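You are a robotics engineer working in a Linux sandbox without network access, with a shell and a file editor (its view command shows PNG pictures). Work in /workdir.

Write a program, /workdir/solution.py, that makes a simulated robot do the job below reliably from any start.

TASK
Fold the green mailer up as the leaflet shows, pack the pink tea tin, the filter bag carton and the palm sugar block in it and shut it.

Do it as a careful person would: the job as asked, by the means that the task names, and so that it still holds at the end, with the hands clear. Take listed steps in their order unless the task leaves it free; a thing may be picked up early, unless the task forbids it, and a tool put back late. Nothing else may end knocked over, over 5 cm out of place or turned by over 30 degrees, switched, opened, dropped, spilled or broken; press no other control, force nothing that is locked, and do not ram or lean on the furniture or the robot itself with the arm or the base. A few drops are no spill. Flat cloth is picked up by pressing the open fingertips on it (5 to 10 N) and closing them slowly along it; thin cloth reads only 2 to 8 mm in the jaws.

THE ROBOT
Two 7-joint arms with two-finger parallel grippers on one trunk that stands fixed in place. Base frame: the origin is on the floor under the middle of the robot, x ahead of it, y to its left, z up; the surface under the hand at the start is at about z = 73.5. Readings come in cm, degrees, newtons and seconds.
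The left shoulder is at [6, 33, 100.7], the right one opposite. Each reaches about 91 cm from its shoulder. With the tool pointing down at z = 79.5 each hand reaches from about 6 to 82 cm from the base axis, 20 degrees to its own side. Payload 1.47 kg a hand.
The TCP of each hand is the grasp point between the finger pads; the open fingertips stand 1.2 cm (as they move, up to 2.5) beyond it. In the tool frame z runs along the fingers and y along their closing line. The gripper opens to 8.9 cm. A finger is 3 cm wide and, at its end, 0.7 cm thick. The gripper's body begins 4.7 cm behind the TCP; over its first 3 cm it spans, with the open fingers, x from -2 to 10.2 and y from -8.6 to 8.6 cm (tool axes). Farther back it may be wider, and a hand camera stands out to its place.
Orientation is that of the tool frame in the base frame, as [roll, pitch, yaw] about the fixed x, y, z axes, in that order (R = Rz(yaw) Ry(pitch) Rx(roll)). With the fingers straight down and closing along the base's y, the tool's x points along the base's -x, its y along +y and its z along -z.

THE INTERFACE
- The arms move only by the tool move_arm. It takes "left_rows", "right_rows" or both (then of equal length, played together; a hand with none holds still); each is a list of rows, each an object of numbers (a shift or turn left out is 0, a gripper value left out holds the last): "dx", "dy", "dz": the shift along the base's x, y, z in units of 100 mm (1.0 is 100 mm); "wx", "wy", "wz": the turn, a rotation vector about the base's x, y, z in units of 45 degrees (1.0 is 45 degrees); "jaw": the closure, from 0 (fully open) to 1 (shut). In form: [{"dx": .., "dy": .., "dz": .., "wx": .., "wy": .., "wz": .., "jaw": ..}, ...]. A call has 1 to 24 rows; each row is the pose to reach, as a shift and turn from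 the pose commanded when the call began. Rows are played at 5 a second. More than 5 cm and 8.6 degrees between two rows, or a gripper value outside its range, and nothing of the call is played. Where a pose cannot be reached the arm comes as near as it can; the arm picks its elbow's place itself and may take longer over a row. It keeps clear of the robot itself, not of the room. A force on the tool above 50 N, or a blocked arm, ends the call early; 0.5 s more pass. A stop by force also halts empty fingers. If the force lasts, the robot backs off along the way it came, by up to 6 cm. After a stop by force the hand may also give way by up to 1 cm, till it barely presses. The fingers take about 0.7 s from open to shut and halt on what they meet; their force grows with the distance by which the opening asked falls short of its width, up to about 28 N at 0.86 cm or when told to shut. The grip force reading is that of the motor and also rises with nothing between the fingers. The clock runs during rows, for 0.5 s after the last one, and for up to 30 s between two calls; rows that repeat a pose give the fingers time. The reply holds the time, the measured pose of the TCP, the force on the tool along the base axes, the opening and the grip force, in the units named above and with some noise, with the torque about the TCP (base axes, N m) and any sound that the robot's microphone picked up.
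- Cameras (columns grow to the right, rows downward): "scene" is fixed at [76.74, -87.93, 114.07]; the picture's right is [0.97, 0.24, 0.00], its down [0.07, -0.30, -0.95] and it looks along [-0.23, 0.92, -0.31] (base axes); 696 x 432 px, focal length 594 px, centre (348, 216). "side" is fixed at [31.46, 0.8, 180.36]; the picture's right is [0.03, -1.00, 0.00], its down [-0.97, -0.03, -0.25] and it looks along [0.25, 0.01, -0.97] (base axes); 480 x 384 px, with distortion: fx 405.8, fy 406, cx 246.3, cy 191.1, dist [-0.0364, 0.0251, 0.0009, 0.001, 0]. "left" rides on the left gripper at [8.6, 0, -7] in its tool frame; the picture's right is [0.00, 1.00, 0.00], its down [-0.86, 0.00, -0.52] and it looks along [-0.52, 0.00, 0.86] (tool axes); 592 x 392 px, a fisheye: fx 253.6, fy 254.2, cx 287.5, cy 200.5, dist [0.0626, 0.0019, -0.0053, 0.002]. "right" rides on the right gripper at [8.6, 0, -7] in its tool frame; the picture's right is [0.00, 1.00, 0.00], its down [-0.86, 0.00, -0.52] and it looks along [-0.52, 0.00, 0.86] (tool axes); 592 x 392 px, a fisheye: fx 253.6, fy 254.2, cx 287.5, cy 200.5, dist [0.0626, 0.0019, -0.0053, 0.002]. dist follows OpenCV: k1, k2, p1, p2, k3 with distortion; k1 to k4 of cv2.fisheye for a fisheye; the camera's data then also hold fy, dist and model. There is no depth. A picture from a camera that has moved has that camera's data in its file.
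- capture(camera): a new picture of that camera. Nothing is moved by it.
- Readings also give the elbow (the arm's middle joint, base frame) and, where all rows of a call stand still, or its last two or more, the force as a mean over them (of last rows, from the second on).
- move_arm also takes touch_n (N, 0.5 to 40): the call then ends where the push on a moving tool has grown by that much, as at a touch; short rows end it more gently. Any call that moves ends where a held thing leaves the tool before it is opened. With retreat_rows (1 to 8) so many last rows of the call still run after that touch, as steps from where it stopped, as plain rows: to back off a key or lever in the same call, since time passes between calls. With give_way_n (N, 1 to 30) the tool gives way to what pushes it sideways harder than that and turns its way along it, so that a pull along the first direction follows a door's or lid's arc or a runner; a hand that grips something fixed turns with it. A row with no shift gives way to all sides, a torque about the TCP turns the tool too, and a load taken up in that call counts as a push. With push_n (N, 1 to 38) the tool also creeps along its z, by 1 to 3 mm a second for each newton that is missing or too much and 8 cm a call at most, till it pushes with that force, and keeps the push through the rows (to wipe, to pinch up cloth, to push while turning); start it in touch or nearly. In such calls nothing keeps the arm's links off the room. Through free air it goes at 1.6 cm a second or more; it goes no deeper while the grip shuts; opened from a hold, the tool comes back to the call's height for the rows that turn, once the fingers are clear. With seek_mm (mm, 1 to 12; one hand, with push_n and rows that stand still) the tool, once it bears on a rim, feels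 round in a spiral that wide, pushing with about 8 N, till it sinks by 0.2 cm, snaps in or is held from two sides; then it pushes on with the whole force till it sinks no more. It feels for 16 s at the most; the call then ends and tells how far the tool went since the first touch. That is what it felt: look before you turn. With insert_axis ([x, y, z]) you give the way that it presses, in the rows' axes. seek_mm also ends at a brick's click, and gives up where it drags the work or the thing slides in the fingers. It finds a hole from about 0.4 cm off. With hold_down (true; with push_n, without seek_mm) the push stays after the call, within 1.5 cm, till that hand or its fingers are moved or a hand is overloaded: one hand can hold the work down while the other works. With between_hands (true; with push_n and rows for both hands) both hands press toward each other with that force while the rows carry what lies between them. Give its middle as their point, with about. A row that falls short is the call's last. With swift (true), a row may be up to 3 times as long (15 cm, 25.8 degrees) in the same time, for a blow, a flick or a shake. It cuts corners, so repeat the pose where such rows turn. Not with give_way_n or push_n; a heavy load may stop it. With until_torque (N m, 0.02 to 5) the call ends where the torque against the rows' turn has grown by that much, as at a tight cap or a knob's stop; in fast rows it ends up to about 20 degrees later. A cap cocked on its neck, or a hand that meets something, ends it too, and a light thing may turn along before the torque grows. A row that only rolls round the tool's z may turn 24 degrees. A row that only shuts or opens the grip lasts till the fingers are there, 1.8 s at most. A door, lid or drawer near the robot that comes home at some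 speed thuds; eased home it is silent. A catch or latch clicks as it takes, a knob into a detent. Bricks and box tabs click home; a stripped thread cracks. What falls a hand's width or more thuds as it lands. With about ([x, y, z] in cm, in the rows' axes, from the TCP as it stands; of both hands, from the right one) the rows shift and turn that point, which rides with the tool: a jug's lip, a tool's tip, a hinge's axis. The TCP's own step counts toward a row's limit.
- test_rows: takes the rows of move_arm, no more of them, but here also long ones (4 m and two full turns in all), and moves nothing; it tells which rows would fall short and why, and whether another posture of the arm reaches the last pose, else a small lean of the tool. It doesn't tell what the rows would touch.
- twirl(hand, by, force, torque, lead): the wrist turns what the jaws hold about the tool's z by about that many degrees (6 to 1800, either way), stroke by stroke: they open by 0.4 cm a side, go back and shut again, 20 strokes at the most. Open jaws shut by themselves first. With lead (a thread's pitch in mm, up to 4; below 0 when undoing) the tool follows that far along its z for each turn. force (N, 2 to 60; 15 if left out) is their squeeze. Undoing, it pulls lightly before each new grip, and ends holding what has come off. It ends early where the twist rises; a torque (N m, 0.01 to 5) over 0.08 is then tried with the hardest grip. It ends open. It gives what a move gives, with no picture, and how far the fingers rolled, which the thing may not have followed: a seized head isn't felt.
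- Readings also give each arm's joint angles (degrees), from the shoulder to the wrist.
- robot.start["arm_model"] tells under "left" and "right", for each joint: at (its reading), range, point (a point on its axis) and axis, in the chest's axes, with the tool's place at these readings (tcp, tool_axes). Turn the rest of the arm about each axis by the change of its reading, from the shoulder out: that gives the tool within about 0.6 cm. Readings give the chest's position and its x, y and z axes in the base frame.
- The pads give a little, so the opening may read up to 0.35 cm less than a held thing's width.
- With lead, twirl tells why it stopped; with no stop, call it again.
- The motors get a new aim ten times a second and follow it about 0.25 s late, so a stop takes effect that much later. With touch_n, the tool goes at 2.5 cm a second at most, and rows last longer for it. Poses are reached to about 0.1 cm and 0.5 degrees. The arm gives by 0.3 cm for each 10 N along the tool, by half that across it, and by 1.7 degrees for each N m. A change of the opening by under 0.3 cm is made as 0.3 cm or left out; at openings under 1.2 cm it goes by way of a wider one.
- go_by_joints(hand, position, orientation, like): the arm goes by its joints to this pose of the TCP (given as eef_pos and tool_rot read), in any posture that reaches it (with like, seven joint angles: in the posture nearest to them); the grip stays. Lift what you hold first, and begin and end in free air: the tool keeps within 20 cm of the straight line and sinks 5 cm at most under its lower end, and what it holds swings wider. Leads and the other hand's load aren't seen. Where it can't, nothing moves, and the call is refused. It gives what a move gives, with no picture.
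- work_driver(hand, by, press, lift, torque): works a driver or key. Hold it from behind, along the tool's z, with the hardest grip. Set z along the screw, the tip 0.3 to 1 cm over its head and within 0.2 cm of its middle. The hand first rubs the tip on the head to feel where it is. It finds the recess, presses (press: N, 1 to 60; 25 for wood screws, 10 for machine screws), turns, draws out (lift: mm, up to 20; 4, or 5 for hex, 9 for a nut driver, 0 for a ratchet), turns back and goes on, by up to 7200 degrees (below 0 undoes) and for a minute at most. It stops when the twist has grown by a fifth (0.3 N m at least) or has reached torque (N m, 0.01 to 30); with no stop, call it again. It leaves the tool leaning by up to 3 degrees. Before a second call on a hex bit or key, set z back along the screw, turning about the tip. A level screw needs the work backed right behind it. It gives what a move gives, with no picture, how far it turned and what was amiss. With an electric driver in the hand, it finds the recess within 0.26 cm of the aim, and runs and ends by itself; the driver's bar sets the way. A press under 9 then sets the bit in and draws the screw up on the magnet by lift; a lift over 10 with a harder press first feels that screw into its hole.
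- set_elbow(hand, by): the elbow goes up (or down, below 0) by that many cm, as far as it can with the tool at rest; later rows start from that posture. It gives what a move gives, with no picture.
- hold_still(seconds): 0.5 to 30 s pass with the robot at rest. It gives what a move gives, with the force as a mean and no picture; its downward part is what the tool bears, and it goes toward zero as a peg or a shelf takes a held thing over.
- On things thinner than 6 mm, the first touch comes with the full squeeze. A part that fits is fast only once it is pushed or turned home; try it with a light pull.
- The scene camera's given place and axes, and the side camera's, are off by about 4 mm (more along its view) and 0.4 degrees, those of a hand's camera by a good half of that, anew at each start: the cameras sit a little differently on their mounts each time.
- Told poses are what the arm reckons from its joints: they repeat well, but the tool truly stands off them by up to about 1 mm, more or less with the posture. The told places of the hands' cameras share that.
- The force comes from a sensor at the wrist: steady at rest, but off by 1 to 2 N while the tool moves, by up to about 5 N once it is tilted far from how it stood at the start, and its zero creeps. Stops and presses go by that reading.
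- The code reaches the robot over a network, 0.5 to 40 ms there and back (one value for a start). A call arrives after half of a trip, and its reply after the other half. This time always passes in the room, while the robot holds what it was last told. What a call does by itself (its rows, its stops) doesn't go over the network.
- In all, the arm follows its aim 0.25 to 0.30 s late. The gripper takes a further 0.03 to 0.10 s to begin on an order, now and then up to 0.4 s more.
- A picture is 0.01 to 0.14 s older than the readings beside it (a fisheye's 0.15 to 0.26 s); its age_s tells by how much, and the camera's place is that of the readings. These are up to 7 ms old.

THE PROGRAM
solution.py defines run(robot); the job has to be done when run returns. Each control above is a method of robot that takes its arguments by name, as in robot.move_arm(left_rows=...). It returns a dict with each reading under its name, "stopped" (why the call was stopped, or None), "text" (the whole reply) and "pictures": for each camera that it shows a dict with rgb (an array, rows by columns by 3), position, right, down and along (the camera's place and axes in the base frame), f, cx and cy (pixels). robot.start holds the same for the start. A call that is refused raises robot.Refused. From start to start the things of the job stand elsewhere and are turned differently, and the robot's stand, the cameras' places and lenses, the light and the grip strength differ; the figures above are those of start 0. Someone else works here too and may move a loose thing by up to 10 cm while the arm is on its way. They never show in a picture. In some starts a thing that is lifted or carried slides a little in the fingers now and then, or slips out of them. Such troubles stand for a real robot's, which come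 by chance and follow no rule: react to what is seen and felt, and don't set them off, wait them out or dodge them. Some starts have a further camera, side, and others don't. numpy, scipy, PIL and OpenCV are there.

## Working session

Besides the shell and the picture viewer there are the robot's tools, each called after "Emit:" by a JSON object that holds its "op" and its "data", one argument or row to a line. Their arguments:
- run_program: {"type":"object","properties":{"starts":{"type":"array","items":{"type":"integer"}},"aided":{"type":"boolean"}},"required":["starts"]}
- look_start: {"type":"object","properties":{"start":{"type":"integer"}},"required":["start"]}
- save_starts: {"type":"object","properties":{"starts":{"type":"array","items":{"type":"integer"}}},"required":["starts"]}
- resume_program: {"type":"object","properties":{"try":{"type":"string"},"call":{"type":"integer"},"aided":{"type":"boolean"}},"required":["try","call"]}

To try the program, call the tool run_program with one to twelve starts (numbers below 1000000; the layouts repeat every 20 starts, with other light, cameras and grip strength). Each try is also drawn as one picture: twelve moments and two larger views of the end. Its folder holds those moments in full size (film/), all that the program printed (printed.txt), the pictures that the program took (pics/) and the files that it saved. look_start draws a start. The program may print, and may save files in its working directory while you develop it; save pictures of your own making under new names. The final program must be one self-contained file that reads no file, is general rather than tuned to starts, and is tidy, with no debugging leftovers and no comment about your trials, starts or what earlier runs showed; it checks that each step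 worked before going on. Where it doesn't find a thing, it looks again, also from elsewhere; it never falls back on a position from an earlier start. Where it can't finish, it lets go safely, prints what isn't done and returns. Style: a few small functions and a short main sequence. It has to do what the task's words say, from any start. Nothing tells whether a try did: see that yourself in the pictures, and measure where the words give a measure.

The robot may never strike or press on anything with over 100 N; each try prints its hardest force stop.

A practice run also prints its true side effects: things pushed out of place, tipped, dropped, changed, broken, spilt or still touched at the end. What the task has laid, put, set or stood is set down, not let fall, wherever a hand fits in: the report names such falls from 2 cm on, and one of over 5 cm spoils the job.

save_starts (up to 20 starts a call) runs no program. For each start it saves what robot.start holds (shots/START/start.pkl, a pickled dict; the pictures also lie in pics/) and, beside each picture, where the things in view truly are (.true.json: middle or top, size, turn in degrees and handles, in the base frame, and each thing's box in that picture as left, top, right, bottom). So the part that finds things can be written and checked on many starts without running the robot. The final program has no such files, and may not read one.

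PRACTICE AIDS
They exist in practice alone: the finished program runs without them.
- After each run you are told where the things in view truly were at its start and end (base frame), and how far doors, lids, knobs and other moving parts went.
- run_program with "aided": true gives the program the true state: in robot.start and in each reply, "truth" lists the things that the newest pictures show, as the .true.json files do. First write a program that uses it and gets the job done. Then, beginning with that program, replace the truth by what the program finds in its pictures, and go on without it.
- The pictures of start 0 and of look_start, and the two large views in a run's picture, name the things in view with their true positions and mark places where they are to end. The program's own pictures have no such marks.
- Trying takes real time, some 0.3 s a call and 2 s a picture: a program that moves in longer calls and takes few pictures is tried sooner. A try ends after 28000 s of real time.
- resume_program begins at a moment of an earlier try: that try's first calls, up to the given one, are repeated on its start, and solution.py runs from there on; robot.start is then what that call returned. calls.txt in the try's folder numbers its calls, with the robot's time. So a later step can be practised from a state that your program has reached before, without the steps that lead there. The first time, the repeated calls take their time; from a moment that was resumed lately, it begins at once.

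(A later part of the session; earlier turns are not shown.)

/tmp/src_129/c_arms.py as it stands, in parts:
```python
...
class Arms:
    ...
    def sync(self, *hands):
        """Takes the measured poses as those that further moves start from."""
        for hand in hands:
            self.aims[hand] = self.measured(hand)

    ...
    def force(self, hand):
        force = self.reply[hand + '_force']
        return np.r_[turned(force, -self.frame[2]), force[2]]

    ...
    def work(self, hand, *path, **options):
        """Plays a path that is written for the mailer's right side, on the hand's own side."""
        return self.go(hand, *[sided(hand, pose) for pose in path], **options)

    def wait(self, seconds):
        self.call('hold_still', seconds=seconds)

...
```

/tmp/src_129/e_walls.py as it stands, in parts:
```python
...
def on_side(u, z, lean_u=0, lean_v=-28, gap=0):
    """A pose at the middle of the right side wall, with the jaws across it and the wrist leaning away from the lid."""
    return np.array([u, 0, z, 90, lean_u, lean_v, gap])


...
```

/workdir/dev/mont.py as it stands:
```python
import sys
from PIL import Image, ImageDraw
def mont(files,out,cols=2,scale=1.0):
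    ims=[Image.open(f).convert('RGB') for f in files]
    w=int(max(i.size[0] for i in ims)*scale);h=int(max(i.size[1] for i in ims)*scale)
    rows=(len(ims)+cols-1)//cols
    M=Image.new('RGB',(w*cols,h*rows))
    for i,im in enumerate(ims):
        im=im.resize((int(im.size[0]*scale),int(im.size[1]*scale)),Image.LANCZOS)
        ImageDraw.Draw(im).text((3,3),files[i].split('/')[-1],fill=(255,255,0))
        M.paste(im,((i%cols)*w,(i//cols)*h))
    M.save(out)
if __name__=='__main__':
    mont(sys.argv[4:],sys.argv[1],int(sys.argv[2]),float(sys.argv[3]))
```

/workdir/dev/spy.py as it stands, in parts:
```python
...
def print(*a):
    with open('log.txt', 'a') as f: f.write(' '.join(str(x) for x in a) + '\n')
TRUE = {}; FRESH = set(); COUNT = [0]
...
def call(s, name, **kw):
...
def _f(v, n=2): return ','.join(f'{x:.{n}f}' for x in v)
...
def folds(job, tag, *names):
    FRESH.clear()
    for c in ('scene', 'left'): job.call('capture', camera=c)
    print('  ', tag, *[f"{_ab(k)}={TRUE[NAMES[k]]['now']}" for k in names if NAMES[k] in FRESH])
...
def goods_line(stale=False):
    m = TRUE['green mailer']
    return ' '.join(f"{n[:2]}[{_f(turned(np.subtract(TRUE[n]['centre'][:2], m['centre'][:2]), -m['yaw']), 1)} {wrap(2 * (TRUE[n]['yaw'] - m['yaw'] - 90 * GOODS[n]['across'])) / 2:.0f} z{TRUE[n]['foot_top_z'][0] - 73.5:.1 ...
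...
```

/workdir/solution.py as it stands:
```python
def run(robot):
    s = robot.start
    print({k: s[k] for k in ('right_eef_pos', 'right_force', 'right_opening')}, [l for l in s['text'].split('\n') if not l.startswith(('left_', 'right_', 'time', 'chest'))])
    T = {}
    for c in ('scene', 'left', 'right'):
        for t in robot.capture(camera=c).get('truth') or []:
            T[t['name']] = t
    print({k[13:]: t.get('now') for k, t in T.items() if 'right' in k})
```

Emit:
{"op": "resume_program", "data": {
  "try": "129_start266",
  "call": 204,
  "aided": true
}}

```text
start 266: the program ran to its end; ended at 382 s after 3 calls; force stops 0; side effects: mailer front is still touched; picture: runs/131_start266/film.png
truly, at the start (base frame, cm): green mailer middle [64.3, 13.6, 73.6], turned 10.0 degrees; pink tea tin middle [67.3, -7.5, 75.4], turned 124.0 degrees; green mailer inside top [64.2, 14.0, 73.8], turned 10.0 degrees; filter bag carton middle [59.5, -12.0, 75.3], turned 115.0 degrees; palm sugar block middle [51.7, -16.5, 75.3], turned 123.0 degrees; order board middle [59.5, -12.0, 73.9], turned 120.0 degrees; green mailer left lid wing middle [50.8, 29.5, 73.6], turned to 0.0 degrees (shut 90.0, open 0.0); green mailer left back ear middle [51.3, 20.4, 73.6], turned to 0.0 degrees (shut 90.0, open 0.0); green mailer left front ear middle [54.5, 2.8, 73.6], turned to -0.0 degrees (shut 90.0, open 0.0); green mailer left wall top middle [48.6, 10.8, 73.6], turned to 0.0 degrees (shut 90.0, open 0.0); green mailer left inner wall middle [45.2, 10.2, 73.6], turned to 0.0 degrees (shut 90.0, open 0.0); green mailer left outer wall middle [52.0, 11.4, 73.6], turned to -0.0 degrees (shut 90.0, open 0.0); green mailer lid middle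 [61.1, 31.3, 73.6], turned to -0.0 degrees (shut 90.0, open 0.0); green mailer back wall middle [62.7, 22.6, 73.6], turned to -0.0 degrees (shut 90.0, open 0.0); green mailer front wall middle [65.9, 4.8, 73.6], turned to 0.0 degrees (shut 90.0, open 0.0); green mailer tuck flap middle [59.6, 39.7, 73.6], turned to -0.0 degrees (shut 90.0, open 0.0)
truly, at the end (base frame, cm): green mailer middle [51.1, 28.2, 73.7], turned -92.0 degrees; pink tea tin middle [67.3, -7.5, 75.4], turned 124.0 degrees; green mailer inside top [51.5, 28.2, 73.8], turned -92.0 degrees; filter bag carton middle [59.5, -12.0, 75.3], turned 115.0 degrees; palm sugar block middle [51.7, -16.5, 75.3], turned 123.0 degrees; green mailer right wall top middle [50.8, 19.2, 80.0], turned to 78.4 degrees (shut 90.0, open 0.0); green mailer left front ear middle [48.1, 37.4, 76.7], turned to 89.5 degrees (shut 90.0, open 0.0); green mailer front wall middle [45.2, 28.4, 76.8], turned to 89.8 degrees (shut 90.0, open 0.0); green mailer right inner wall middle [50.8, 19.6, 77.0], turned to 100.8 degrees (shut 90.0, open 0.0); green mailer right outer wall middle [50.8, 18.9, 76.8], turned to 89.7 degrees (shut 90.0, open 0.0); green mailer left wall top middle [51.4, 37.3, 79.9], turned to 93.5 degrees (shut 90.0, open 0.0); green mailer left inner wall middle [51.4, 36.9, 76.8], turned to 85.9 degrees (shut 90.0, open 0.0); green mailer left outer wall middle [51.4, 37.6, 76.8], turned to 89.6 degrees (shut 90.0, open 0.0); green mailer right lid wing middle [56.9, 17.5, 85.8], turned to -1.4 degrees (shut 90.0, open 0.0); green mailer right back ear middle [54.1, 19.1, 76.7], turned to 89.5 degrees (shut 90.0, open 0.0); green mailer left back ear middle [54.7, 37.1, 76.7], turned to 89.5 degrees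 (shut 90.0, open 0.0)
truly, parts that move: green mailer left lid wing turns from 90 (shut) to 0 (open) degrees: 0 at the start, 0 to 0 on the way, 0 at the end; green mailer left back ear turns from 90 (shut) to 0 (open) degrees: 0 at the start, 0 to 89.5 on the way, 89.5 at the end; green mailer left front ear turns from 90 (shut) to 0 (open) degrees: -0 at the start, -0 to 89.5 on the way, 89.5 at the end; green mailer left wall top turns from 90 (shut) to 0 (open) degrees: 0 at the start, 0 to 93.5 on the way, 93.5 at the end; green mailer left inner wall turns from 90 (shut) to 0 (open) degrees: 0 at the start, 0 to 85.9 on the way, 85.9 at the end; green mailer left outer wall turns from 90 (shut) to 0 (open) degrees: -0 at the start, -0 to 89.6 on the way, 89.6 at the end; green mailer lid turns from 90 (shut) to 0 (open) degrees: -0 at the start, -0.9 to -0 on the way, -0.9 at the end; green mailer back wall turns from 90 (shut) to 0 (open) degrees: -0 at the start, -0 to 89.6 on the way, 89.6 at the end
{'right_eef_pos': [49.41, 19.45, 83.33], 'right_force': [0.0, 0.1, -0.2], 'right_opening': 0.0} ["right joints allow a turn about the tool's z of: [140.0, -260.0]"]
{'right wall top': 78.4, 'right inner wall': 100.8, 'right outer wall': 89.7, 'right lid wing': -1.4, 'right back ear': 89.5}
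```

Emit:
{"op": "resume_program", "data": {
  "try": "129_start266",
  "call": 208,
  "aided": true
}}

```text
start 266: the program ran to its end; ended at 389 s after 3 calls; force stops 0; side effects: none; picture: runs/132_start266/film.png
truly, at the start (base frame, cm): green mailer middle [64.3, 13.6, 73.6], turned 10.0 degrees; pink tea tin middle [67.3, -7.5, 75.4], turned 124.0 degrees; green mailer inside top [64.2, 14.0, 73.8], turned 10.0 degrees; filter bag carton middle [59.5, -12.0, 75.3], turned 115.0 degrees; palm sugar block middle [51.7, -16.5, 75.3], turned 123.0 degrees; order board middle [59.5, -12.0, 73.9], turned 120.0 degrees; green mailer left lid wing middle [50.8, 29.5, 73.6], turned to 0.0 degrees (shut 90.0, open 0.0); green mailer left back ear middle [51.3, 20.4, 73.6], turned to 0.0 degrees (shut 90.0, open 0.0); green mailer left front ear middle [54.5, 2.8, 73.6], turned to -0.0 degrees (shut 90.0, open 0.0); green mailer left wall top middle [48.6, 10.8, 73.6], turned to 0.0 degrees (shut 90.0, open 0.0); green mailer left inner wall middle [45.2, 10.2, 73.6], turned to 0.0 degrees (shut 90.0, open 0.0); green mailer left outer wall middle [52.0, 11.4, 73.6], turned to -0.0 degrees (shut 90.0, open 0.0); green mailer lid middle [61.1, 31.3, 73.6], turned to -0.0 degrees (shut 90.0, open 0.0); green mailer back wall middle [62.7, 22.6, 73.6], turned to -0.0 degrees (shut 90.0, open 0.0); green mailer front wall middle [65.9, 4.8, 73.6], turned to 0.0 degrees (shut 90.0, open 0.0); green mailer tuck flap middle [59.6, 39.7, 73.6], turned to -0.0 degrees (shut 90.0, open 0.0)
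truly, at the end (base frame, cm): green mailer middle [51.1, 28.3, 73.6], turned -92.0 degrees; pink tea tin middle [67.3, -7.5, 75.4], turned 124.0 degrees; green mailer inside top [51.5, 28.3, 73.8], turned -92.0 degrees; filter bag carton middle [59.5, -12.0, 75.3], turned 115.0 degrees; palm sugar block middle [51.7, -16.5, 75.3], turned 123.0 degrees; green mailer tuck flap middle [57.4, 28.0, 94.2], turned to 0.7 degrees (shut 90.0, open 0.0); green mailer right lid wing middle [56.9, 17.5, 85.8], turned to -1.4 degrees (shut 90.0, open 0.0); green mailer left lid wing middle [57.5, 38.6, 85.8], turned to 1.2 degrees (shut 90.0, open 0.0); green mailer lid middle [57.2, 28.1, 85.7], turned to -0.9 degrees (shut 90.0, open 0.0); green mailer right wall top middle [50.8, 19.3, 80.0], turned to 80.7 degrees (shut 90.0, open 0.0); green mailer left wall top middle [51.5, 37.3, 79.9], turned to 93.5 degrees (shut 90.0, open 0.0); green mailer right front ear middle [47.5, 19.4, 76.7], turned to 89.5 degrees (shut 90.0, open 0.0); green mailer right inner wall middle [50.8, 19.6, 77.0], turned to 98.5 degrees (shut 90.0, open 0.0); green mailer right outer wall middle [50.8, 18.9, 76.8], turned to 89.6 degrees (shut 90.0, open 0.0); green mailer left front ear middle [48.2, 37.4, 76.7], turned to 89.5 degrees (shut 90.0, open 0.0); green mailer front wall middle [45.2, 28.5, 76.8], turned to 89.9 degrees (shut 90.0, open 0.0)
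truly, parts that move: green mailer left lid wing turns from 90 (shut) to 0 (open) degrees: 0 at the start, 0 to 1.2 on the way, 1.2 at the end; green mailer left back ear turns from 90 (shut) to 0 (open) degrees: 0 at the start, 0 to 89.5 on the way, 89.5 at the end; green mailer left front ear turns from 90 (shut) to 0 (open) degrees: -0 at the start, -0 to 89.5 on the way, 89.5 at the end; green mailer left wall top turns from 90 (shut) to 0 (open) degrees: 0 at the start, 0 to 93.5 on the way, 93.5 at the end; green mailer left inner wall turns from 90 (shut) to 0 (open) degrees: 0 at the start, 0 to 85.9 on the way, 85.9 at the end; green mailer left outer wall turns from 90 (shut) to 0 (open) degrees: -0 at the start, -0 to 89.6 on the way, 89.6 at the end; green mailer lid turns from 90 (shut) to 0 (open) degrees: -0 at the start, -0.9 to -0 on the way, -0.9 at the end; green mailer back wall turns from 90 (shut) to 0 (open) degrees: -0 at the start, -0 to 89.6 on the way, 89.6 at the end
{'right_eef_pos': [46.38, 19.4, 103.57], 'right_force': [0.1, 0.3, -0.3], 'right_opening': 0.0} ["left joints allow a turn about the tool's z of: [250.0, -110.0]", "right joints allow a turn about the tool's z of: [140.0, -240.0]"]
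{'right lid wing': -1.4, 'right wall top': 80.7, 'right inner wall': 98.5, 'right outer wall': 89.6, 'right front ear': 89.5}
```

```bash
cd /workdir; cat dev/mk2.sh; cat > /tmp/o1.py <<'E'
def run(robot):
    robot.start = {'chest position': [0, 0, 100.7], **robot.start}
    job = Job(robot); job.reply = robot.start
    job.call('capture', camera='scene')
    m = TRUE['green mailer']; job.frame = np.array([*m['centre'][:2], m['yaw'], TABLE]); print(m)
    job.gap['right'] = 0; job.gripped['right'] = 0; job.sync(*HANDS)
    hand = 'right'
    def tell(tag):
        t = job.reply['text']
        print(tag, _f(job.at(hand)), _f(job.force(hand), 1), [l for l in t.split('\n') if not l.startswith(('left', 'right', 'time', 'chest'))])
        folds(job, '   ', 'right top', 'right inner', 'right outer')
    tell('start')
    free = on_side(8.97, 1.8, gap=3)
    job.work(hand, on_side(9, 0.5), on_side(9, 0.5), step=0.1, touch_n=24); tell('draw')
    job.work(hand, free, free, but(free, v=-1, z=9.5), on_side(8.8, 9), on_side(8.8, 7.7)); tell('free')
    job.work(hand, on_side(8.8, 6.1), on_side(8.8, 6.1), step=0.2, touch_n=26); tell('press')
    job.work(hand, on_side(8.8, 7.7)); tell('up')
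    for u in (8.8, 8.5, 8.2):
        job.work(hand, on_side(u, 7.7)); job.work(hand, on_side(u, 5.6), on_side(u, 5.6), step=0.1, touch_n=30); tell(f'press {u}')
        job.wait(1)
        job.work(hand, on_side(u, 7.7)); tell('up')
E
sed -i "s/for c in ('scene', 'left'): job.call('capture', camera=c)/for c in ('scene', 'left', 'right'): job.call('capture', camera=c)/" dev/spy.py
dev/mk2.sh dev/spy.py /tmp/o1.py
```

```text
#!/bin/bash
cd /workdir; cat src/[a-z]_*.py "$@" > solution.py; python3 -m py_compile solution.py; date +%T
05:06:32
```

Emit:
{"op": "resume_program", "data": {
  "try": "129_start266",
  "call": 202,
  "aided": true
}}

```text
start 266: the program ran to its end; ended at 409 s after 50 calls; force stops 0; side effects: mailer front is still touched; picture: runs/133_start266/film.png
truly, at the start (base frame, cm): green mailer middle [64.3, 13.6, 73.6], turned 10.0 degrees; pink tea tin middle [67.3, -7.5, 75.4], turned 124.0 degrees; green mailer inside top [64.2, 14.0, 73.8], turned 10.0 degrees; filter bag carton middle [59.5, -12.0, 75.3], turned 115.0 degrees; palm sugar block middle [51.7, -16.5, 75.3], turned 123.0 degrees; order board middle [59.5, -12.0, 73.9], turned 120.0 degrees; green mailer left lid wing middle [50.8, 29.5, 73.6], turned to 0.0 degrees (shut 90.0, open 0.0); green mailer left back ear middle [51.3, 20.4, 73.6], turned to 0.0 degrees (shut 90.0, open 0.0); green mailer left front ear middle [54.5, 2.8, 73.6], turned to -0.0 degrees (shut 90.0, open 0.0); green mailer left wall top middle [48.6, 10.8, 73.6], turned to 0.0 degrees (shut 90.0, open 0.0); green mailer left inner wall middle [45.2, 10.2, 73.6], turned to 0.0 degrees (shut 90.0, open 0.0); green mailer left outer wall middle [52.0, 11.4, 73.6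], turned to -0.0 degrees (shut 90.0, open 0.0); green mailer lid middle [61.1, 31.3, 73.6], turned to -0.0 degrees (shut 90.0, open 0.0); green mailer back wall middle [62.7, 22.6, 73.6], turned to -0.0 degrees (shut 90.0, open 0.0); green mailer front wall middle [65.9, 4.8, 73.6], turned to 0.0 degrees (shut 90.0, open 0.0); green mailer tuck flap middle [59.6, 39.7, 73.6], turned to -0.0 degrees (shut 90.0, open 0.0)
truly, at the end (base frame, cm): green mailer middle [51.2, 28.4, 73.7], turned -92.0 degrees; pink tea tin middle [67.3, -7.5, 75.4], turned 124.0 degrees; green mailer inside top [51.6, 28.3, 73.8], turned -92.0 degrees; filter bag carton middle [59.5, -12.0, 75.3], turned 115.0 degrees; palm sugar block middle [51.7, -16.5, 75.3], turned 123.0 degrees; green mailer right wall top middle [50.9, 19.3, 79.9], turned to 93.1 degrees (shut 90.0, open 0.0); green mailer left front ear middle [48.2, 37.5, 76.7], turned to 89.5 degrees (shut 90.0, open 0.0); green mailer front wall middle [45.3, 28.5, 76.8], turned to 89.8 degrees (shut 90.0, open 0.0); green mailer right inner wall middle [50.9, 19.7, 76.8], turned to 86.3 degrees (shut 90.0, open 0.0); green mailer right outer wall middle [50.9, 19.0, 76.8], turned to 89.6 degrees (shut 90.0, open 0.0); green mailer left wall top middle [51.5, 37.4, 80.0], turned to 93.4 degrees (shut 90.0, open 0.0); green mailer left inner wall middle [51.5, 37.0, 76.8], turned to 85.9 degrees (shut 90.0, open 0.0); green mailer left outer wall middle [51.5, 37.7, 76.8], turned to 89.6 degrees (shut 90.0, open 0.0); green mailer right lid wing middle [57.0, 17.6, 85.8], turned to -1.4 degrees (shut 90.0, open 0.0); green mailer right back ear middle [54.2, 19.2, 76.7], turned to 89.5 degrees (shut 90.0, open 0.0); green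 mailer left back ear middle [54.8, 37.3, 76.7], turned to 89.5 degrees (shut 90.0, open 0.0)
truly, parts that move: green mailer left lid wing turns from 90 (shut) to 0 (open) degrees: 0 at the start, 0 to 0 on the way, 0 at the end; green mailer left back ear turns from 90 (shut) to 0 (open) degrees: 0 at the start, 0 to 89.5 on the way, 89.5 at the end; green mailer left front ear turns from 90 (shut) to 0 (open) degrees: -0 at the start, -0 to 89.5 on the way, 89.5 at the end; green mailer left wall top turns from 90 (shut) to 0 (open) degrees: 0 at the start, 0 to 93.5 on the way, 93.4 at the end; green mailer left inner wall turns from 90 (shut) to 0 (open) degrees: 0 at the start, 0 to 85.9 on the way, 85.9 at the end; green mailer left outer wall turns from 90 (shut) to 0 (open) degrees: -0 at the start, -0 to 89.6 on the way, 89.6 at the end; green mailer lid turns from 90 (shut) to 0 (open) degrees: -0 at the start, -0.9 to -0 on the way, -0.9 at the end; green mailer back wall turns from 90 (shut) to 0 (open) degrees: -0 at the start, -0 to 89.6 on the way, 89.6 at the end
```

```bash
cd /workdir; cat runs/133_start266/log.txt
```

```text
{'name': 'green mailer', 'centre': [51.1, 28.2, 73.7], 'size': [18.6, 11.8, 0.3], 'yaw': -92.0, 'tilt': 0, 'foot_top_z': [73.5, 73.8]}
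start 8.94,-0.37,2.10,89.52,-0.14,-28.00,0.00 -3.1,-0.0,2.3 ['taken']
       RT=70.2 RI=109.9 RO=90.0
draw 8.84,-0.20,2.04,90.15,0.26,-28.50,0.00 -0.7,-1.1,0.8 ["stopped in row 16 (right hand): the force on the tool changed by as much as was asked; the commanded pose now lies on the row's line, as far along as the tool got"]
       RT=76.4 RI=103.8 RO=89.8
free 8.75,0.12,7.67,89.87,0.22,-27.80,0.00 -0.2,-0.1,-0.3 []
       RT=77.5 RI=101.7 RO=89.7
   ! 13 move_arm heard: click, click
press 8.53,0.06,7.28,89.90,0.69,-28.00,0.00 3.5,-4.8,16.2 ['heard: click, click']
       RT=80.7 RI=98.6 RO=90.4
up 8.75,0.09,7.67,89.97,0.26,-27.80,0.00 -0.2,-0.0,-0.4 []
       RT=80.8 RI=98.5 RO=89.6
press 8.8 8.53,0.11,7.21,89.90,0.69,-28.00,0.00 5.8,-6.7,21.4 []
       RT=91.4 RI=88.9 RO=90.4
up 8.75,0.01,7.69,89.97,0.26,-27.80,0.00 -0.2,0.3,0.0 []
       RT=90.6 RI=88.8 RO=89.6
press 8.5 8.32,0.10,7.15,89.85,0.48,-28.10,0.00 7.3,-6.7,21.8 []
       RT=93.9 RI=86.4 RO=90.4
up 8.39,-0.01,7.64,89.97,0.26,-27.80,0.00 -0.3,0.2,-0.1 []
       RT=92.9 RI=86.5 RO=89.6
press 8.2 7.99,0.10,6.95,89.92,0.42,-28.00,0.00 5.8,-6.2,19.1 []
       RT=93.9 RI=86.4 RO=90.4
up 8.15,0.06,7.64,89.97,0.26,-27.80,0.00 -0.4,0.1,0.0 []
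       RT=93.1 RI=86.3 RO=89.6
```

```bash
cd /workdir; cat src/f_pack.py; cat runs/129_start264/printed.txt
```

```text
# ---------------------------------------------------------------- packing

OVER_WALL = 11.5


def in_mailer(job, found):
    """A good's place and yaw in the mailer's frame."""
    return np.r_[turned(found[:2] - job.frame[:2], -job.frame[2]), found[2] - job.frame[2]]


def is_inside(job, found):
    return (np.abs(in_mailer(job, found)[:2]) < [8.5, 5.8]).all()


def look_in_box(job, good):
    """The place of a good within the walls and how far it is askew, looked for from several places; or None."""
    for u, z in ((2, CARD), (-3, CARD), (2, CARD + 2), (7, CARD)):
        job.rise('right')
        job.enter('right', u, 4, -90, z=27)
        job.locate(*HANDS)
        found = find_good(job.views[1], job.mounts, good, job.frame, 7, heights=(z,))
        if found is not None and is_inside(job, found):
            place = in_mailer(job, found)
            return place[:2], wrap(2 * (place[2] - 90 * good['across'])) / 2


def look_down(job, spot):
    """A view from straight over a spot of the table."""
    job.rise('right')
    job.enter('right', *to_frame(np.r_[spot[0], spot[1] + 8, 0, -90, 0, 0, 0], job.frame)[[0, 1, 3]])
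    return job.view('right')


def seek(job, good):
    """The frame of a good outside the mailer, as seen from over the board or the rest of the table; or None."""
    board, box = job.room['middle'], job.frame[:2]
    for spot in (board, job.room['spare'], (board + box) / 2, board + [12, -8], box - [10, 10]):
        found = find_good(look_down(job, spot - [0, 5]), job.mounts, good, spot, 24)
        if found is not None and not is_inside(job, found):
            return found


def lay_flat(job, good):
    """Looks between the mailer and the board for a good that has landed on an edge, and tips it over."""
    (long, wide, thick), colour = good['size'], list(good['looks'])[-1]
    spots = np.linspace(job.frame[:2] - [0, 14], job.room['middle'] - [0, 8], 5)
    stand_ready(job, aside=12)
    for spot in spots:
        view = look_down(job, spot)
        for size in ((long, thick, wide), (wide, thick, long)):
            found = find_good(view, job.mounts, dict(size=size, looks={colour: size}), spot, 12, heights=(0, BOARD), least=1.2)
            if found is not None:
                frame = grasp_frame(job, found, 1)
                side = np.sign(turned(job.room['spare'] - frame[:2], -frame[2])[0])
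                start, end = (job.within(frame, np.array([side * u, 0, size[2] - 1, -90, 0, 0, 0])) for u in (-3.5, 1.5))
                job.enter('right', *start[[0, 1, 3]], z=22)
                job.go('right', but(start, dz=3))
                if job.go('right', start, step=0.5, touch_n=4):
                    job.go('right', end, but(end, dz=3), step=0.5)
                return


def grasp_frame(job, found, across):
    """The good's frame with u along the jaws, the way round that suits the wrist and keeps the camera off the lid."""
    def cost(frame):
        camera = to_frame(to_base(np.array([0, -10, 0, 0, 0, 0, 0]), frame), job.frame)
        roll = wrap(frame[2] - 90 - bearing(frame[:2] - job.shoulder['right']))
        return 500 * (abs(roll) > 150) + 300 * (np.linalg.norm(camera[:2] - [12, 6]) < 9) - roll
    return min((np.r_[found[:2], found[2] + 90 * across + turn, found[3]] for turn in (0, 180)), key=cost)


def pick(job, name, found, across):
    """Grips a good by its ends (0) or sides (1) and lifts it a little.

    Returns the grip as a pose in the good's frame, or None if there is no room for the fingers.
    """
    good, frame = GOODS[name], grasp_frame(job, found, across)
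    width = good['size'][across]
    grip = np.array([0, 0, 0.7, -90, 0, 0, min(width + 2.6, OPEN)])
    job.rise('right')
    job.enter('right', *job.within(frame, but(grip, v=5))[[0, 1, 3]], z=22)
    for pose in (but(grip, v=5, z=13), but(grip, v=0.5, z=5)):
        job.go('right', *[job.reachable('right', job.within(frame, pose))] * 2)
        found = find_good(job.view('right'), job.mounts, good, frame, 4, least=1.1)
        if found is not None:
            frame = np.r_[found[:2], frame[2] + wrap(2 * (found[2] + 90 * across - frame[2])) / 2, found[3]]
        elif pose[2] > 10:
            raise Trouble(f'the {name} has been moved')
    job.go('right', job.within(frame, but(grip, z=3)))
    if not job.go('right', job.within(frame, grip), step=1, touch_n=6):
        job.go('right', but(job.aim('right'), dz=0.6))
    if to_frame(job.aims['right'], frame)[2] > 1.7:
        return None
    if abs(job.grip('right') - width) > 0.5:
        raise Trouble(f'the {name} is not gripped well')
    job.carried, grip = job.gap['right'], to_frame(job.aims['right'], frame)
    job.go('right', but(job.aim('right'), dz=1), but(job.aim('right'), z=6), step=2)
    return grip


def holds_good(job):
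    return 0 < job.carried < job.reply['right_opening'] + 0.6


def lower(job, pose, swerve=0):
    """Lowers the held good by touch, swerving along v, and presses it level; returns how far above the pose it came to rest."""
    if job.go('right', but(pose, dz=3.4), step=0.5, touch_n=6):
        job.go('right', but(pose, dv=swerve, dz=2.9), but(pose, dv=swerve, dz=-1.1), step=0.2, touch_n=10)
    return job.at('right')[2] - pose[2]


def release(job):
    job.carried, free = 0, but(job.at('right'), dz=0.1, dgap=0.8)
    job.go('right', free, free, but(free, dz=5))


def lay_aside(job):
    """Sets the held good down on the free spot of the table."""
    spot, here = job.room['spare'], job.aim('right')
    pose = to_frame(np.r_[spot, TABLE + 0.3, bearing(spot - job.shoulder['right']) - 90, 0, 0, here[6]], job.frame)
    way_out = [but(here, z=OVER_WALL), but(here, z=OVER_WALL, u=22)] if here[0] < 18 else [but(here, z=6)]
    job.go('right', *way_out, but(pose, z=6), step=3)
    lower(job, pose)
    release(job)


def put(job, name, grip):
    """Carries the good over the side wall, lowers it clear of its neighbour's rim and sets it in its place."""
    good = GOODS[name]
    down = but(grip, du=good['slot'][0], dv=good['slot'][1], dz=CARD)
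    for path in ([but(job.aim('right'), u=28, v=-3), but(down, u=28, v=-3, z=6), but(down, u=20, v=-3, z=OVER_WALL)],
                 [but(down, v=-1, z=OVER_WALL), but(down, z=8)]):
        job.go('right', *path, step=3)
        job.confirm(*HANDS)
        if not holds_good(job):
            raise Trouble(f'the {name} has slipped from the fingers')
    job.go('right', but(down, z=6.5), step=1)
    if lower(job, down, swerve=-0.6) > 3.3:
        raise Trouble(f'something is in the way of the {name}')
    rest = but(job.at('right'), v=down[1])
    job.go('right', but(job.at('right'), dz=0.3), but(rest, dz=0.3), rest, step=0.3)
    release(job)


def push(job, good, place, goal):
    """Pushes a good in the mailer to the left with the closed fingers; returns whether there was room for them beside it."""
    beside = good['size'][good['across']] / 2 + 0.6
    start, end = (np.array([u + beside, np.clip(place[1], -3.3, 0.5), 1.45, -90, 0, 0, 0]) for u in (place[0] + 1.35, goal[0]))
    job.go('right', job.reachable('right', but(start, z=24)), but(start, z=5))
    free = job.go('right', start, step=0.5, touch_n=4)
    if free:
        job.go('right', end, end, but(end, du=0.3, z=2.3), step=0.5)
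    job.go('right', but(job.aim('right'), z=9))
    return free


def drag(job, good, place, goal, turn):
    """Presses on top of a good in the mailer and slides it from its place toward a goal, as far as the hand has room."""
    low, high, turn = np.array([-5, -3.3]), np.array([5, 0.5]), np.clip(turn, -40, 40)
    offset = np.clip(0, low - np.minimum(place, goal), high - np.maximum(place, goal))
    first = np.clip(place + offset, low, high)
    last = np.clip(goal + turned(first - place, turn), low, high)
    start = np.r_[first, CARD + good['size'][2], -90 - turn / 2, -1.6 * min(first[0], last[0], 0), 0, 0]
    job.go('right', job.reachable('right', but(start, z=24)), but(start, z=6))
    job.go('right', but(start, dz=-0.6), step=0.3, touch_n=4)
    start = job.aim('right')
    end = but(start, u=last[0], v=last[1], dheading=turn)
    job.go('right', start, start, end, end, step=0.3, turn=3, push_n=6)
    job.go('right', but(job.aim('right'), dz=1), but(job.aim('right'), z=9), step=2)


def settle(job, good, low, high):
    """Slides a good until it lies square, with its middle between two points; returns whether it is seen in the mailer."""
    for _ in range(5):
        seen = look_in_box(job, good)
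        if seen is None:
            return False
        (place, skew), goal = seen, np.clip(seen[0], low, high)
        if np.abs(goal - place).max() + abs(skew) / 20 < 0.4:
            break
        if not (goal[0] + 0.4 < place[0] < 0 and push(job, good, place, goal)):
            drag(job, good, place, goal, -skew)
    return True


def stand_ready(job, aside=0):
    """Slides the mailer to where the right hand reaches into it, or aside of that, and has the left camera watch it."""
    place = side_place(job)
    slide(job, np.r_[place[0], min(place[1], max(65 - place[0], job.room['board'] + 12)) + aside, place[2:]])
    stand_by(job, (-18, -2, 180), (2, 4, -90))
    job.go('left', [-17, -2, 24, 180, -20, 0, OPEN])


def fetch(job, name, found):
    """Picks a good up for packing. One that lies too close to the mailer or to another good is only moved to a free spot."""
    across, close = GOODS[name]['across'], np.linalg.norm(found[:2] - job.frame[:2]) < 20
    if close:
        stand_ready(job, aside=12)
    grip = pick(job, name, found, across)
    if grip is not None and not close:
        return grip
    if grip is not None or pick(job, name, found, 1 - across) is not None:
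        lay_aside(job)
    raise Trouble(f'the {name} lay too close to something')


def pack(job, name):
    """Packs a good, unless it has already fallen into the mailer, and slides it out of the next one's way."""
    good = GOODS[name]
    stand_ready(job)
    found = seek(job, good)
    if found is not None:
        put(job, name, fetch(job, name, found))
    if not settle(job, good, *good['home']):
        lay_flat(job, good)
        raise Trouble(f'the {name} is not seen in the mailer')


def make_room(job):
    """Slides the goods clear of where the lid's wings and tuck come down."""
    stand_ready(job)
    for good in GOODS.values():
        half = np.roll(good['size'][:2], good['across']) / 2
        settle(job, good, [-7.2, -4.7] + half, [7.2, 5.9] - half)


pack: something is in the way of the filter bag carton
pack: the palm sugar block has slipped from the fingers
The mailer is folded, packed and shut.
```

View /workdir/runs/129_start264/film.png

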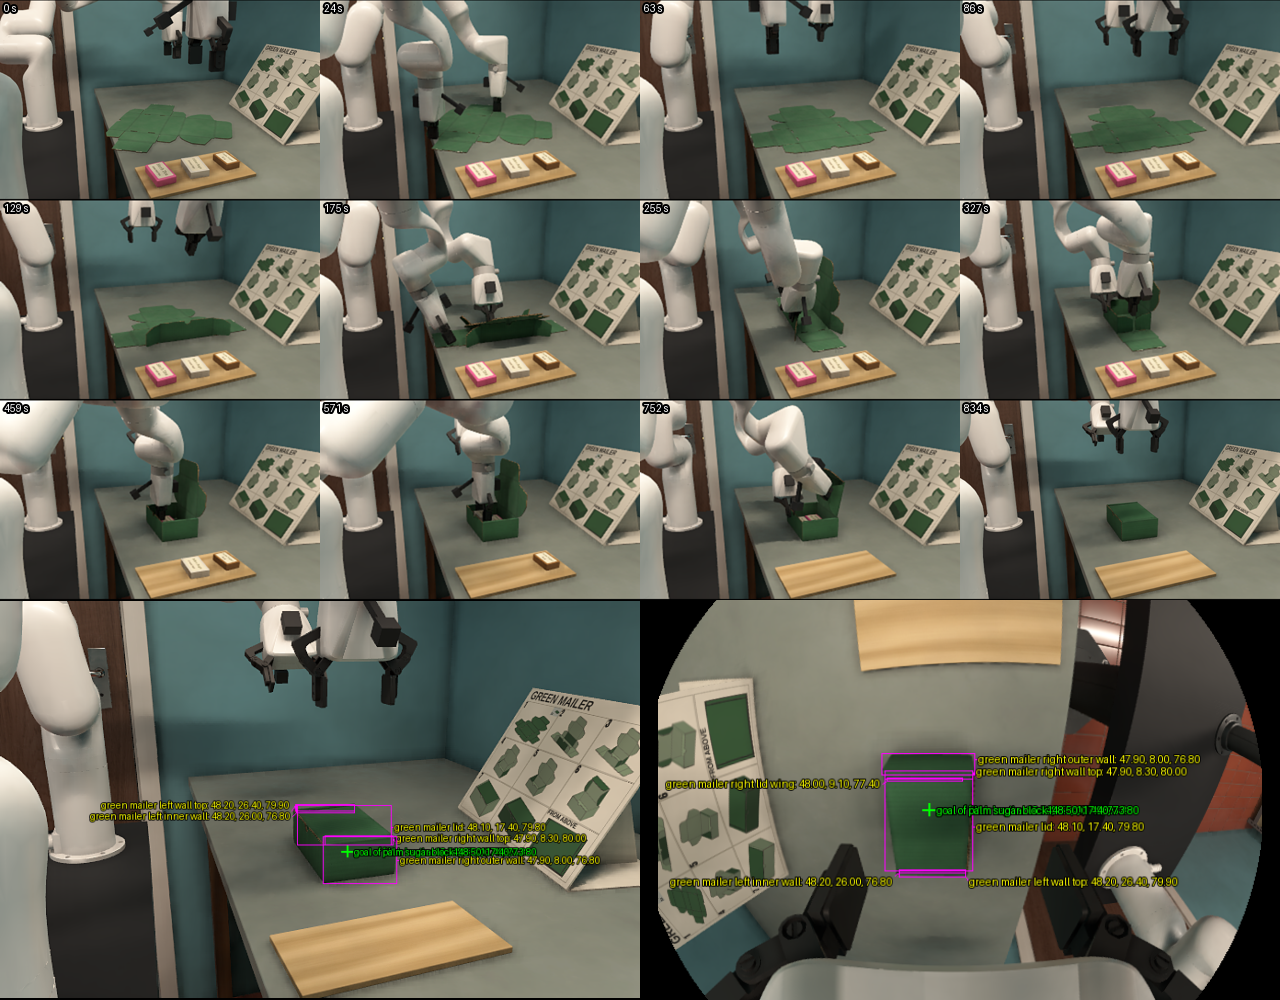

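```bash
cd /workdir; awk '$2>470 && $2<560 {printf "%s:%s:%s ", $1,$2,substr($4,1,3)}' runs/129_start264/calls.txt; echo; sed -n 1,45p src/a_geom.py | grep -n -A8 GOODS
```

```text
251:470.8:go_ 252:470.8:cap 253:470.8:cap 254:472.3:mov 255:478.1:go_ 256:478.1:cap 257:484.6:go_ 258:486.2:mov 259:486.2:cap 260:487.8:mov 261:487.8:cap 262:489.1:mov 263:490.6:mov 264:492.5:mov 265:493.9:mov 266:495.9:mov 267:495.9:cap 268:496.0:cap 269:498.9:mov 270:498.9:cap 271:499.0:cap 272:500.3:mov 273:501.4:mov 274:506.8:mov 275:511.1:mov 276:512.7:mov 277:517.8:mov 278:519.3:mov 279:520.3:mov 280:522.1:mov 281:523.1:mov 282:524.1:mov 283:525.3:go_ 284:527.1:go_ 285:527.1:cap 286:527.2:cap 287:528.8:go_ 288:534.3:go_ 289:534.3:cap 290:534.4:cap 291:535.9:mov 292:541.6:go_ 293:541.7:cap 294:544.5:go_ 295:544.5:cap 296:550.3:go_ 297:551.7:mov 298:551.8:cap 299:553.6:mov 300:553.6:cap 301:554.9:mov 302:556.4:mov 303:558.3:mov 304:559.7:mov 
20:GOODS = {
21-    'pink tea tin': dict(size=(7.5, 5, 2), looks=dict(white=(6.55, 3.85, 0), pink=(7.4, 4.9, 2)),
22-                         across=0, slot=(-1.25, 0.3), home=((-3.5, 2.95), (-3.3, 3.5))),
23-    'filter bag carton': dict(size=(7, 4.8, 1.8), looks=dict(white=(7, 4.75, 1.8), bright=(7, 4.8, 0)),
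24-                              across=0, slot=(-1.4, -2.1), home=((-4, -3), (-3.7, -1.5))),
25-    'palm sugar block': dict(size=(6, 4, 1.8), looks=dict(white=(5.25, 3.1, 0), wood=(6, 4, 1.8)),
26-                             across=1, slot=(3.0, -1.5), home=((2.6, -1.7), (5.2, 2.7)))}
27-
28-
```

```bash
cd /workdir; cat > /tmp/o1.py <<'E'
def run(robot):
    robot.start = {'chest position': [0, 0, 100.7], **robot.start}
    job = Job(robot); job.reply = robot.start
    print(job.reply['text'])
    for c in ('scene', 'left', 'right'): job.call('capture', camera=c)
    m = TRUE['green mailer']; job.frame = np.array([*m['centre'][:2], m['yaw'], TABLE]); print(m)
    job.gap['right'] = job.reply['right_opening']; job.sync(*HANDS)
    print(_f(job.at('right')), _f(job.force('right'), 1), goods_line(True), TRUE['filter bag carton'])
E
dev/mk2.sh dev/spy.py /tmp/o1.py
```

```text
05:09:06
```

Emit:
{"op": "resume_program", "data": {
  "try": "129_start264",
  "call": 273,
  "aided": true
}}

```text
start 264: the program ran to its end; ended at 502 s after 3 calls; force stops 0; side effects: order bags is still touched; picture: runs/134_start264/film.png
truly, at the start (base frame, cm): green mailer middle [42.5, 24.2, 73.6], turned -121.0 degrees; pink tea tin middle [34.9, -12.1, 75.4], turned -83.0 degrees; green mailer inside top [42.8, 24.0, 73.8], turned -121.0 degrees; filter bag carton middle [43.9, -11.7, 75.3], turned -92.0 degrees; palm sugar block middle [52.9, -11.3, 75.3], turned -84.0 degrees; green mailer left back ear middle [56.1, 29.6, 73.6], turned to 0.0 degrees (shut 90.0, open 0.0); green mailer left outer wall middle [48.9, 35.0, 73.6], turned to -0.0 degrees (shut 90.0, open 0.0); green mailer left wall top middle [50.7, 37.9, 73.6], turned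 to 0.0 degrees (shut 90.0, open 0.0); green mailer left inner wall middle [52.5, 40.9, 73.6], turned to 0.0 degrees (shut 90.0, open 0.0); green mailer left lid wing middle [63.3, 24.0, 73.6], turned to 0.0 degrees (shut 90.0, open 0.0); green mailer back wall middle [50.2, 19.6, 73.6], turned to -0.0 degrees (shut 90.0, open 0.0); order board middle [43.9, -11.7, 73.9], turned -87.0 degrees; green mailer left front ear middle [40.8, 38.8, 73.6], turned to -0.0 degrees (shut 90.0, open 0.0); green mailer lid middle [57.9, 15.0, 73.6], turned to -0.0 degrees (shut 90.0, open 0.0); green mailer front wall middle [34.8, 28.9, 73.6], turned to 0.0 degrees (shut 90.0, open 0.0); green mailer tuck flap middle [65.2, 10.6, 73.6], turned to -0.0 degrees (shut 90.0, open 0.0)
truly, at the end (base frame, cm): green mailer middle [48.0, 17.0, 73.6], turned -90.0 degrees; pink tea tin middle [51.1, 20.8, 74.8], turned 91.0 degrees; green mailer inside top [48.4, 17.0, 73.8], turned -90.0 degrees; filter bag carton middle [43.2, 18.4, 80.9], turned -87.0 degrees; palm sugar block middle [52.9, -11.3, 75.3], turned -84.0 degrees; green mailer front wall middle [42.1, 17.0, 76.8], turned to 90.2 degrees (shut 90.0, open 0.0); green mailer left wall top middle [48.0, 26.0, 79.9], turned to 92.8 degrees (shut 90.0, open 0.0); green mailer left inner wall middle [48.0, 25.6, 76.8], turned to 86.6 degrees (shut 90.0, open 0.0); green mailer left front ear middle [44.8, 26.0, 76.7], turned to 89.5 degrees (shut 90.0, open 0.0); green mailer lid middle [54.2, 17.0, 85.7], turned to -1.5 degrees (shut 90.0, open 0.0); green mailer left outer wall middle [48.0, 26.3, 76.8], turned to 89.6 degrees (shut 90.0, open 0.0); green mailer back wall middle [54.0, 17.0, 76.8], turned to 89.4 degrees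 (shut 90.0, open 0.0); green mailer left back ear middle [51.3, 26.0, 76.7], turned to 89.5 degrees (shut 90.0, open 0.0); green mailer right wall top middle [48.0, 8.0, 80.0], turned to 87.4 degrees (shut 90.0, open 0.0); green mailer right inner wall middle [48.0, 8.4, 76.9], turned to 92.0 degrees (shut 90.0, open 0.0); green mailer right front ear middle [44.8, 8.0, 76.7], turned to 89.5 degrees (shut 90.0, open 0.0)
truly, parts that move: green mailer left back ear turns from 90 (shut) to 0 (open) degrees: 0 at the start, -52.4 to 155.1 on the way, 89.5 at the end; green mailer left outer wall turns from 90 (shut) to 0 (open) degrees: -0 at the start, -0.5 to 90.4 on the way, 89.6 at the end; green mailer left wall top turns from 90 (shut) to 0 (open) degrees: 0 at the start, -0.6 to 98.3 on the way, 92.8 at the end; green mailer left inner wall turns from 90 (shut) to 0 (open) degrees: 0 at the start, 0 to 109.1 on the way, 86.6 at the end; green mailer left lid wing turns from 90 (shut) to 0 (open) degrees: 0 at the start, 0 to 1.2 on the way, 1.1 at the end; green mailer back wall turns from 90 (shut) to 0 (open) degrees: -0 at the start, -0 to 154.3 on the way, 89.4 at the end; green mailer left front ear turns from 90 (shut) to 0 (open) degrees: -0 at the start, -49.4 to 151.1 on the way, 89.5 at the end; green mailer lid turns from 90 (shut) to 0 (open) degrees: -0 at the start, -3.4 to 11.3 on the way, -1.5 at the end
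```

```bash
cd /workdir; cat runs/134_start264/log.txt; ls runs/134_start264/pics; python3 dev/mont.py /tmp/m.png 2 1 runs/134_start264/pics/*left.png runs/134_start264/pics/*right.png
```

```text
time: 501.4
left_eef_pos: [46.29, 34.33, 98.67]
left_tool_rot: [179.7, 19.7, 90.4]
left_force: [0.6, -0.1, -0.1]
left_moment: [-0.02, 0.11, -0.04]
left_opening: 8.88
left_grip_force: 0.1
left_joint angles: [-4.5, -11.2, -7.2, 126.7, 19.2, 69.3, 71.3]
left_elbow: [5.29, 33.59, 130.49]
right_eef_pos: [45.9, 18.41, 81.8]
right_tool_rot: [179.6, -0.1, -179.1]
right_force: [-0.1, 0.0, 0.0]
right_moment: [0.04, -0.02, 0.0]
right_opening: 7.04
right_grip_force: 27.6
right_joint angles: [50.5, 44.3, 2.2, 77.7, -1.5, 57.8, -127.9]
right_elbow: [21.21, -14.21, 118.0]
right joints allow a turn about the tool's z of: [330.0, -60.0]
chest position: [-0.0, 0.01, 100.71]
chest axes: [[1.0, 0.0, 0.0], [0.0, 1.0, 0.0], [0.0, 0.0, 1.0]]
stopped in row 3 (right hand): the force on the tool changed by as much as was asked; the commanded pose now lies on the row's line, as far along as the tool got
{'name': 'green mailer', 'centre': [48.0, 17.0, 73.6], 'size': [18.6, 11.8, 0.3], 'yaw': -90.0, 'tilt': 0, 'foot_top_z': [73.5, 73.8]}
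-1.42,-2.10,6.47,270.90,0.40,0.11,7.04 -0.0,-0.1,0.0 pi[-3.8,3.1 1 z0.3-2.3] fi[-1.4,-4.8 3 z6.4-8.4] box[48.0, 17.0],-90.0 {'name': 'filter bag carton', 'centre': [43.2, 18.4, 80.9], 'size': [7.0, 4.8, 1.8], 'yaw': -87.0, 'tilt': 3, 'foot_top_z': [79.9, 81.9]}
316_scene.json
316_scene.png
317_left.json
317_left.png
318_right.json
318_right.png
```

```bash
cd /workdir; python3 - <<'E'
p='src/e_walls.py'; s=open(p).read()
a="job.work(hand, on_side(8.8, 6.1), on_side(8.8, 6.1), step=0.2, touch_n=26)"
assert s.count(a)==1
open(p,'w').write(s.replace(a,"job.work(hand, on_side(8.7, 5.6), on_side(8.7, 5.6), step=0.2, touch_n=26)"))
E
dev/mk2.sh; diff solution.py /tmp/solution_129.py
```

```text
05:17:11
919c919
<     job.work(hand, on_side(8.7, 5.6), on_side(8.7, 5.6), step=0.2, touch_n=26)
---
>     job.work(hand, on_side(8.8, 6.1), on_side(8.8, 6.1), step=0.2, touch_n=26)
```

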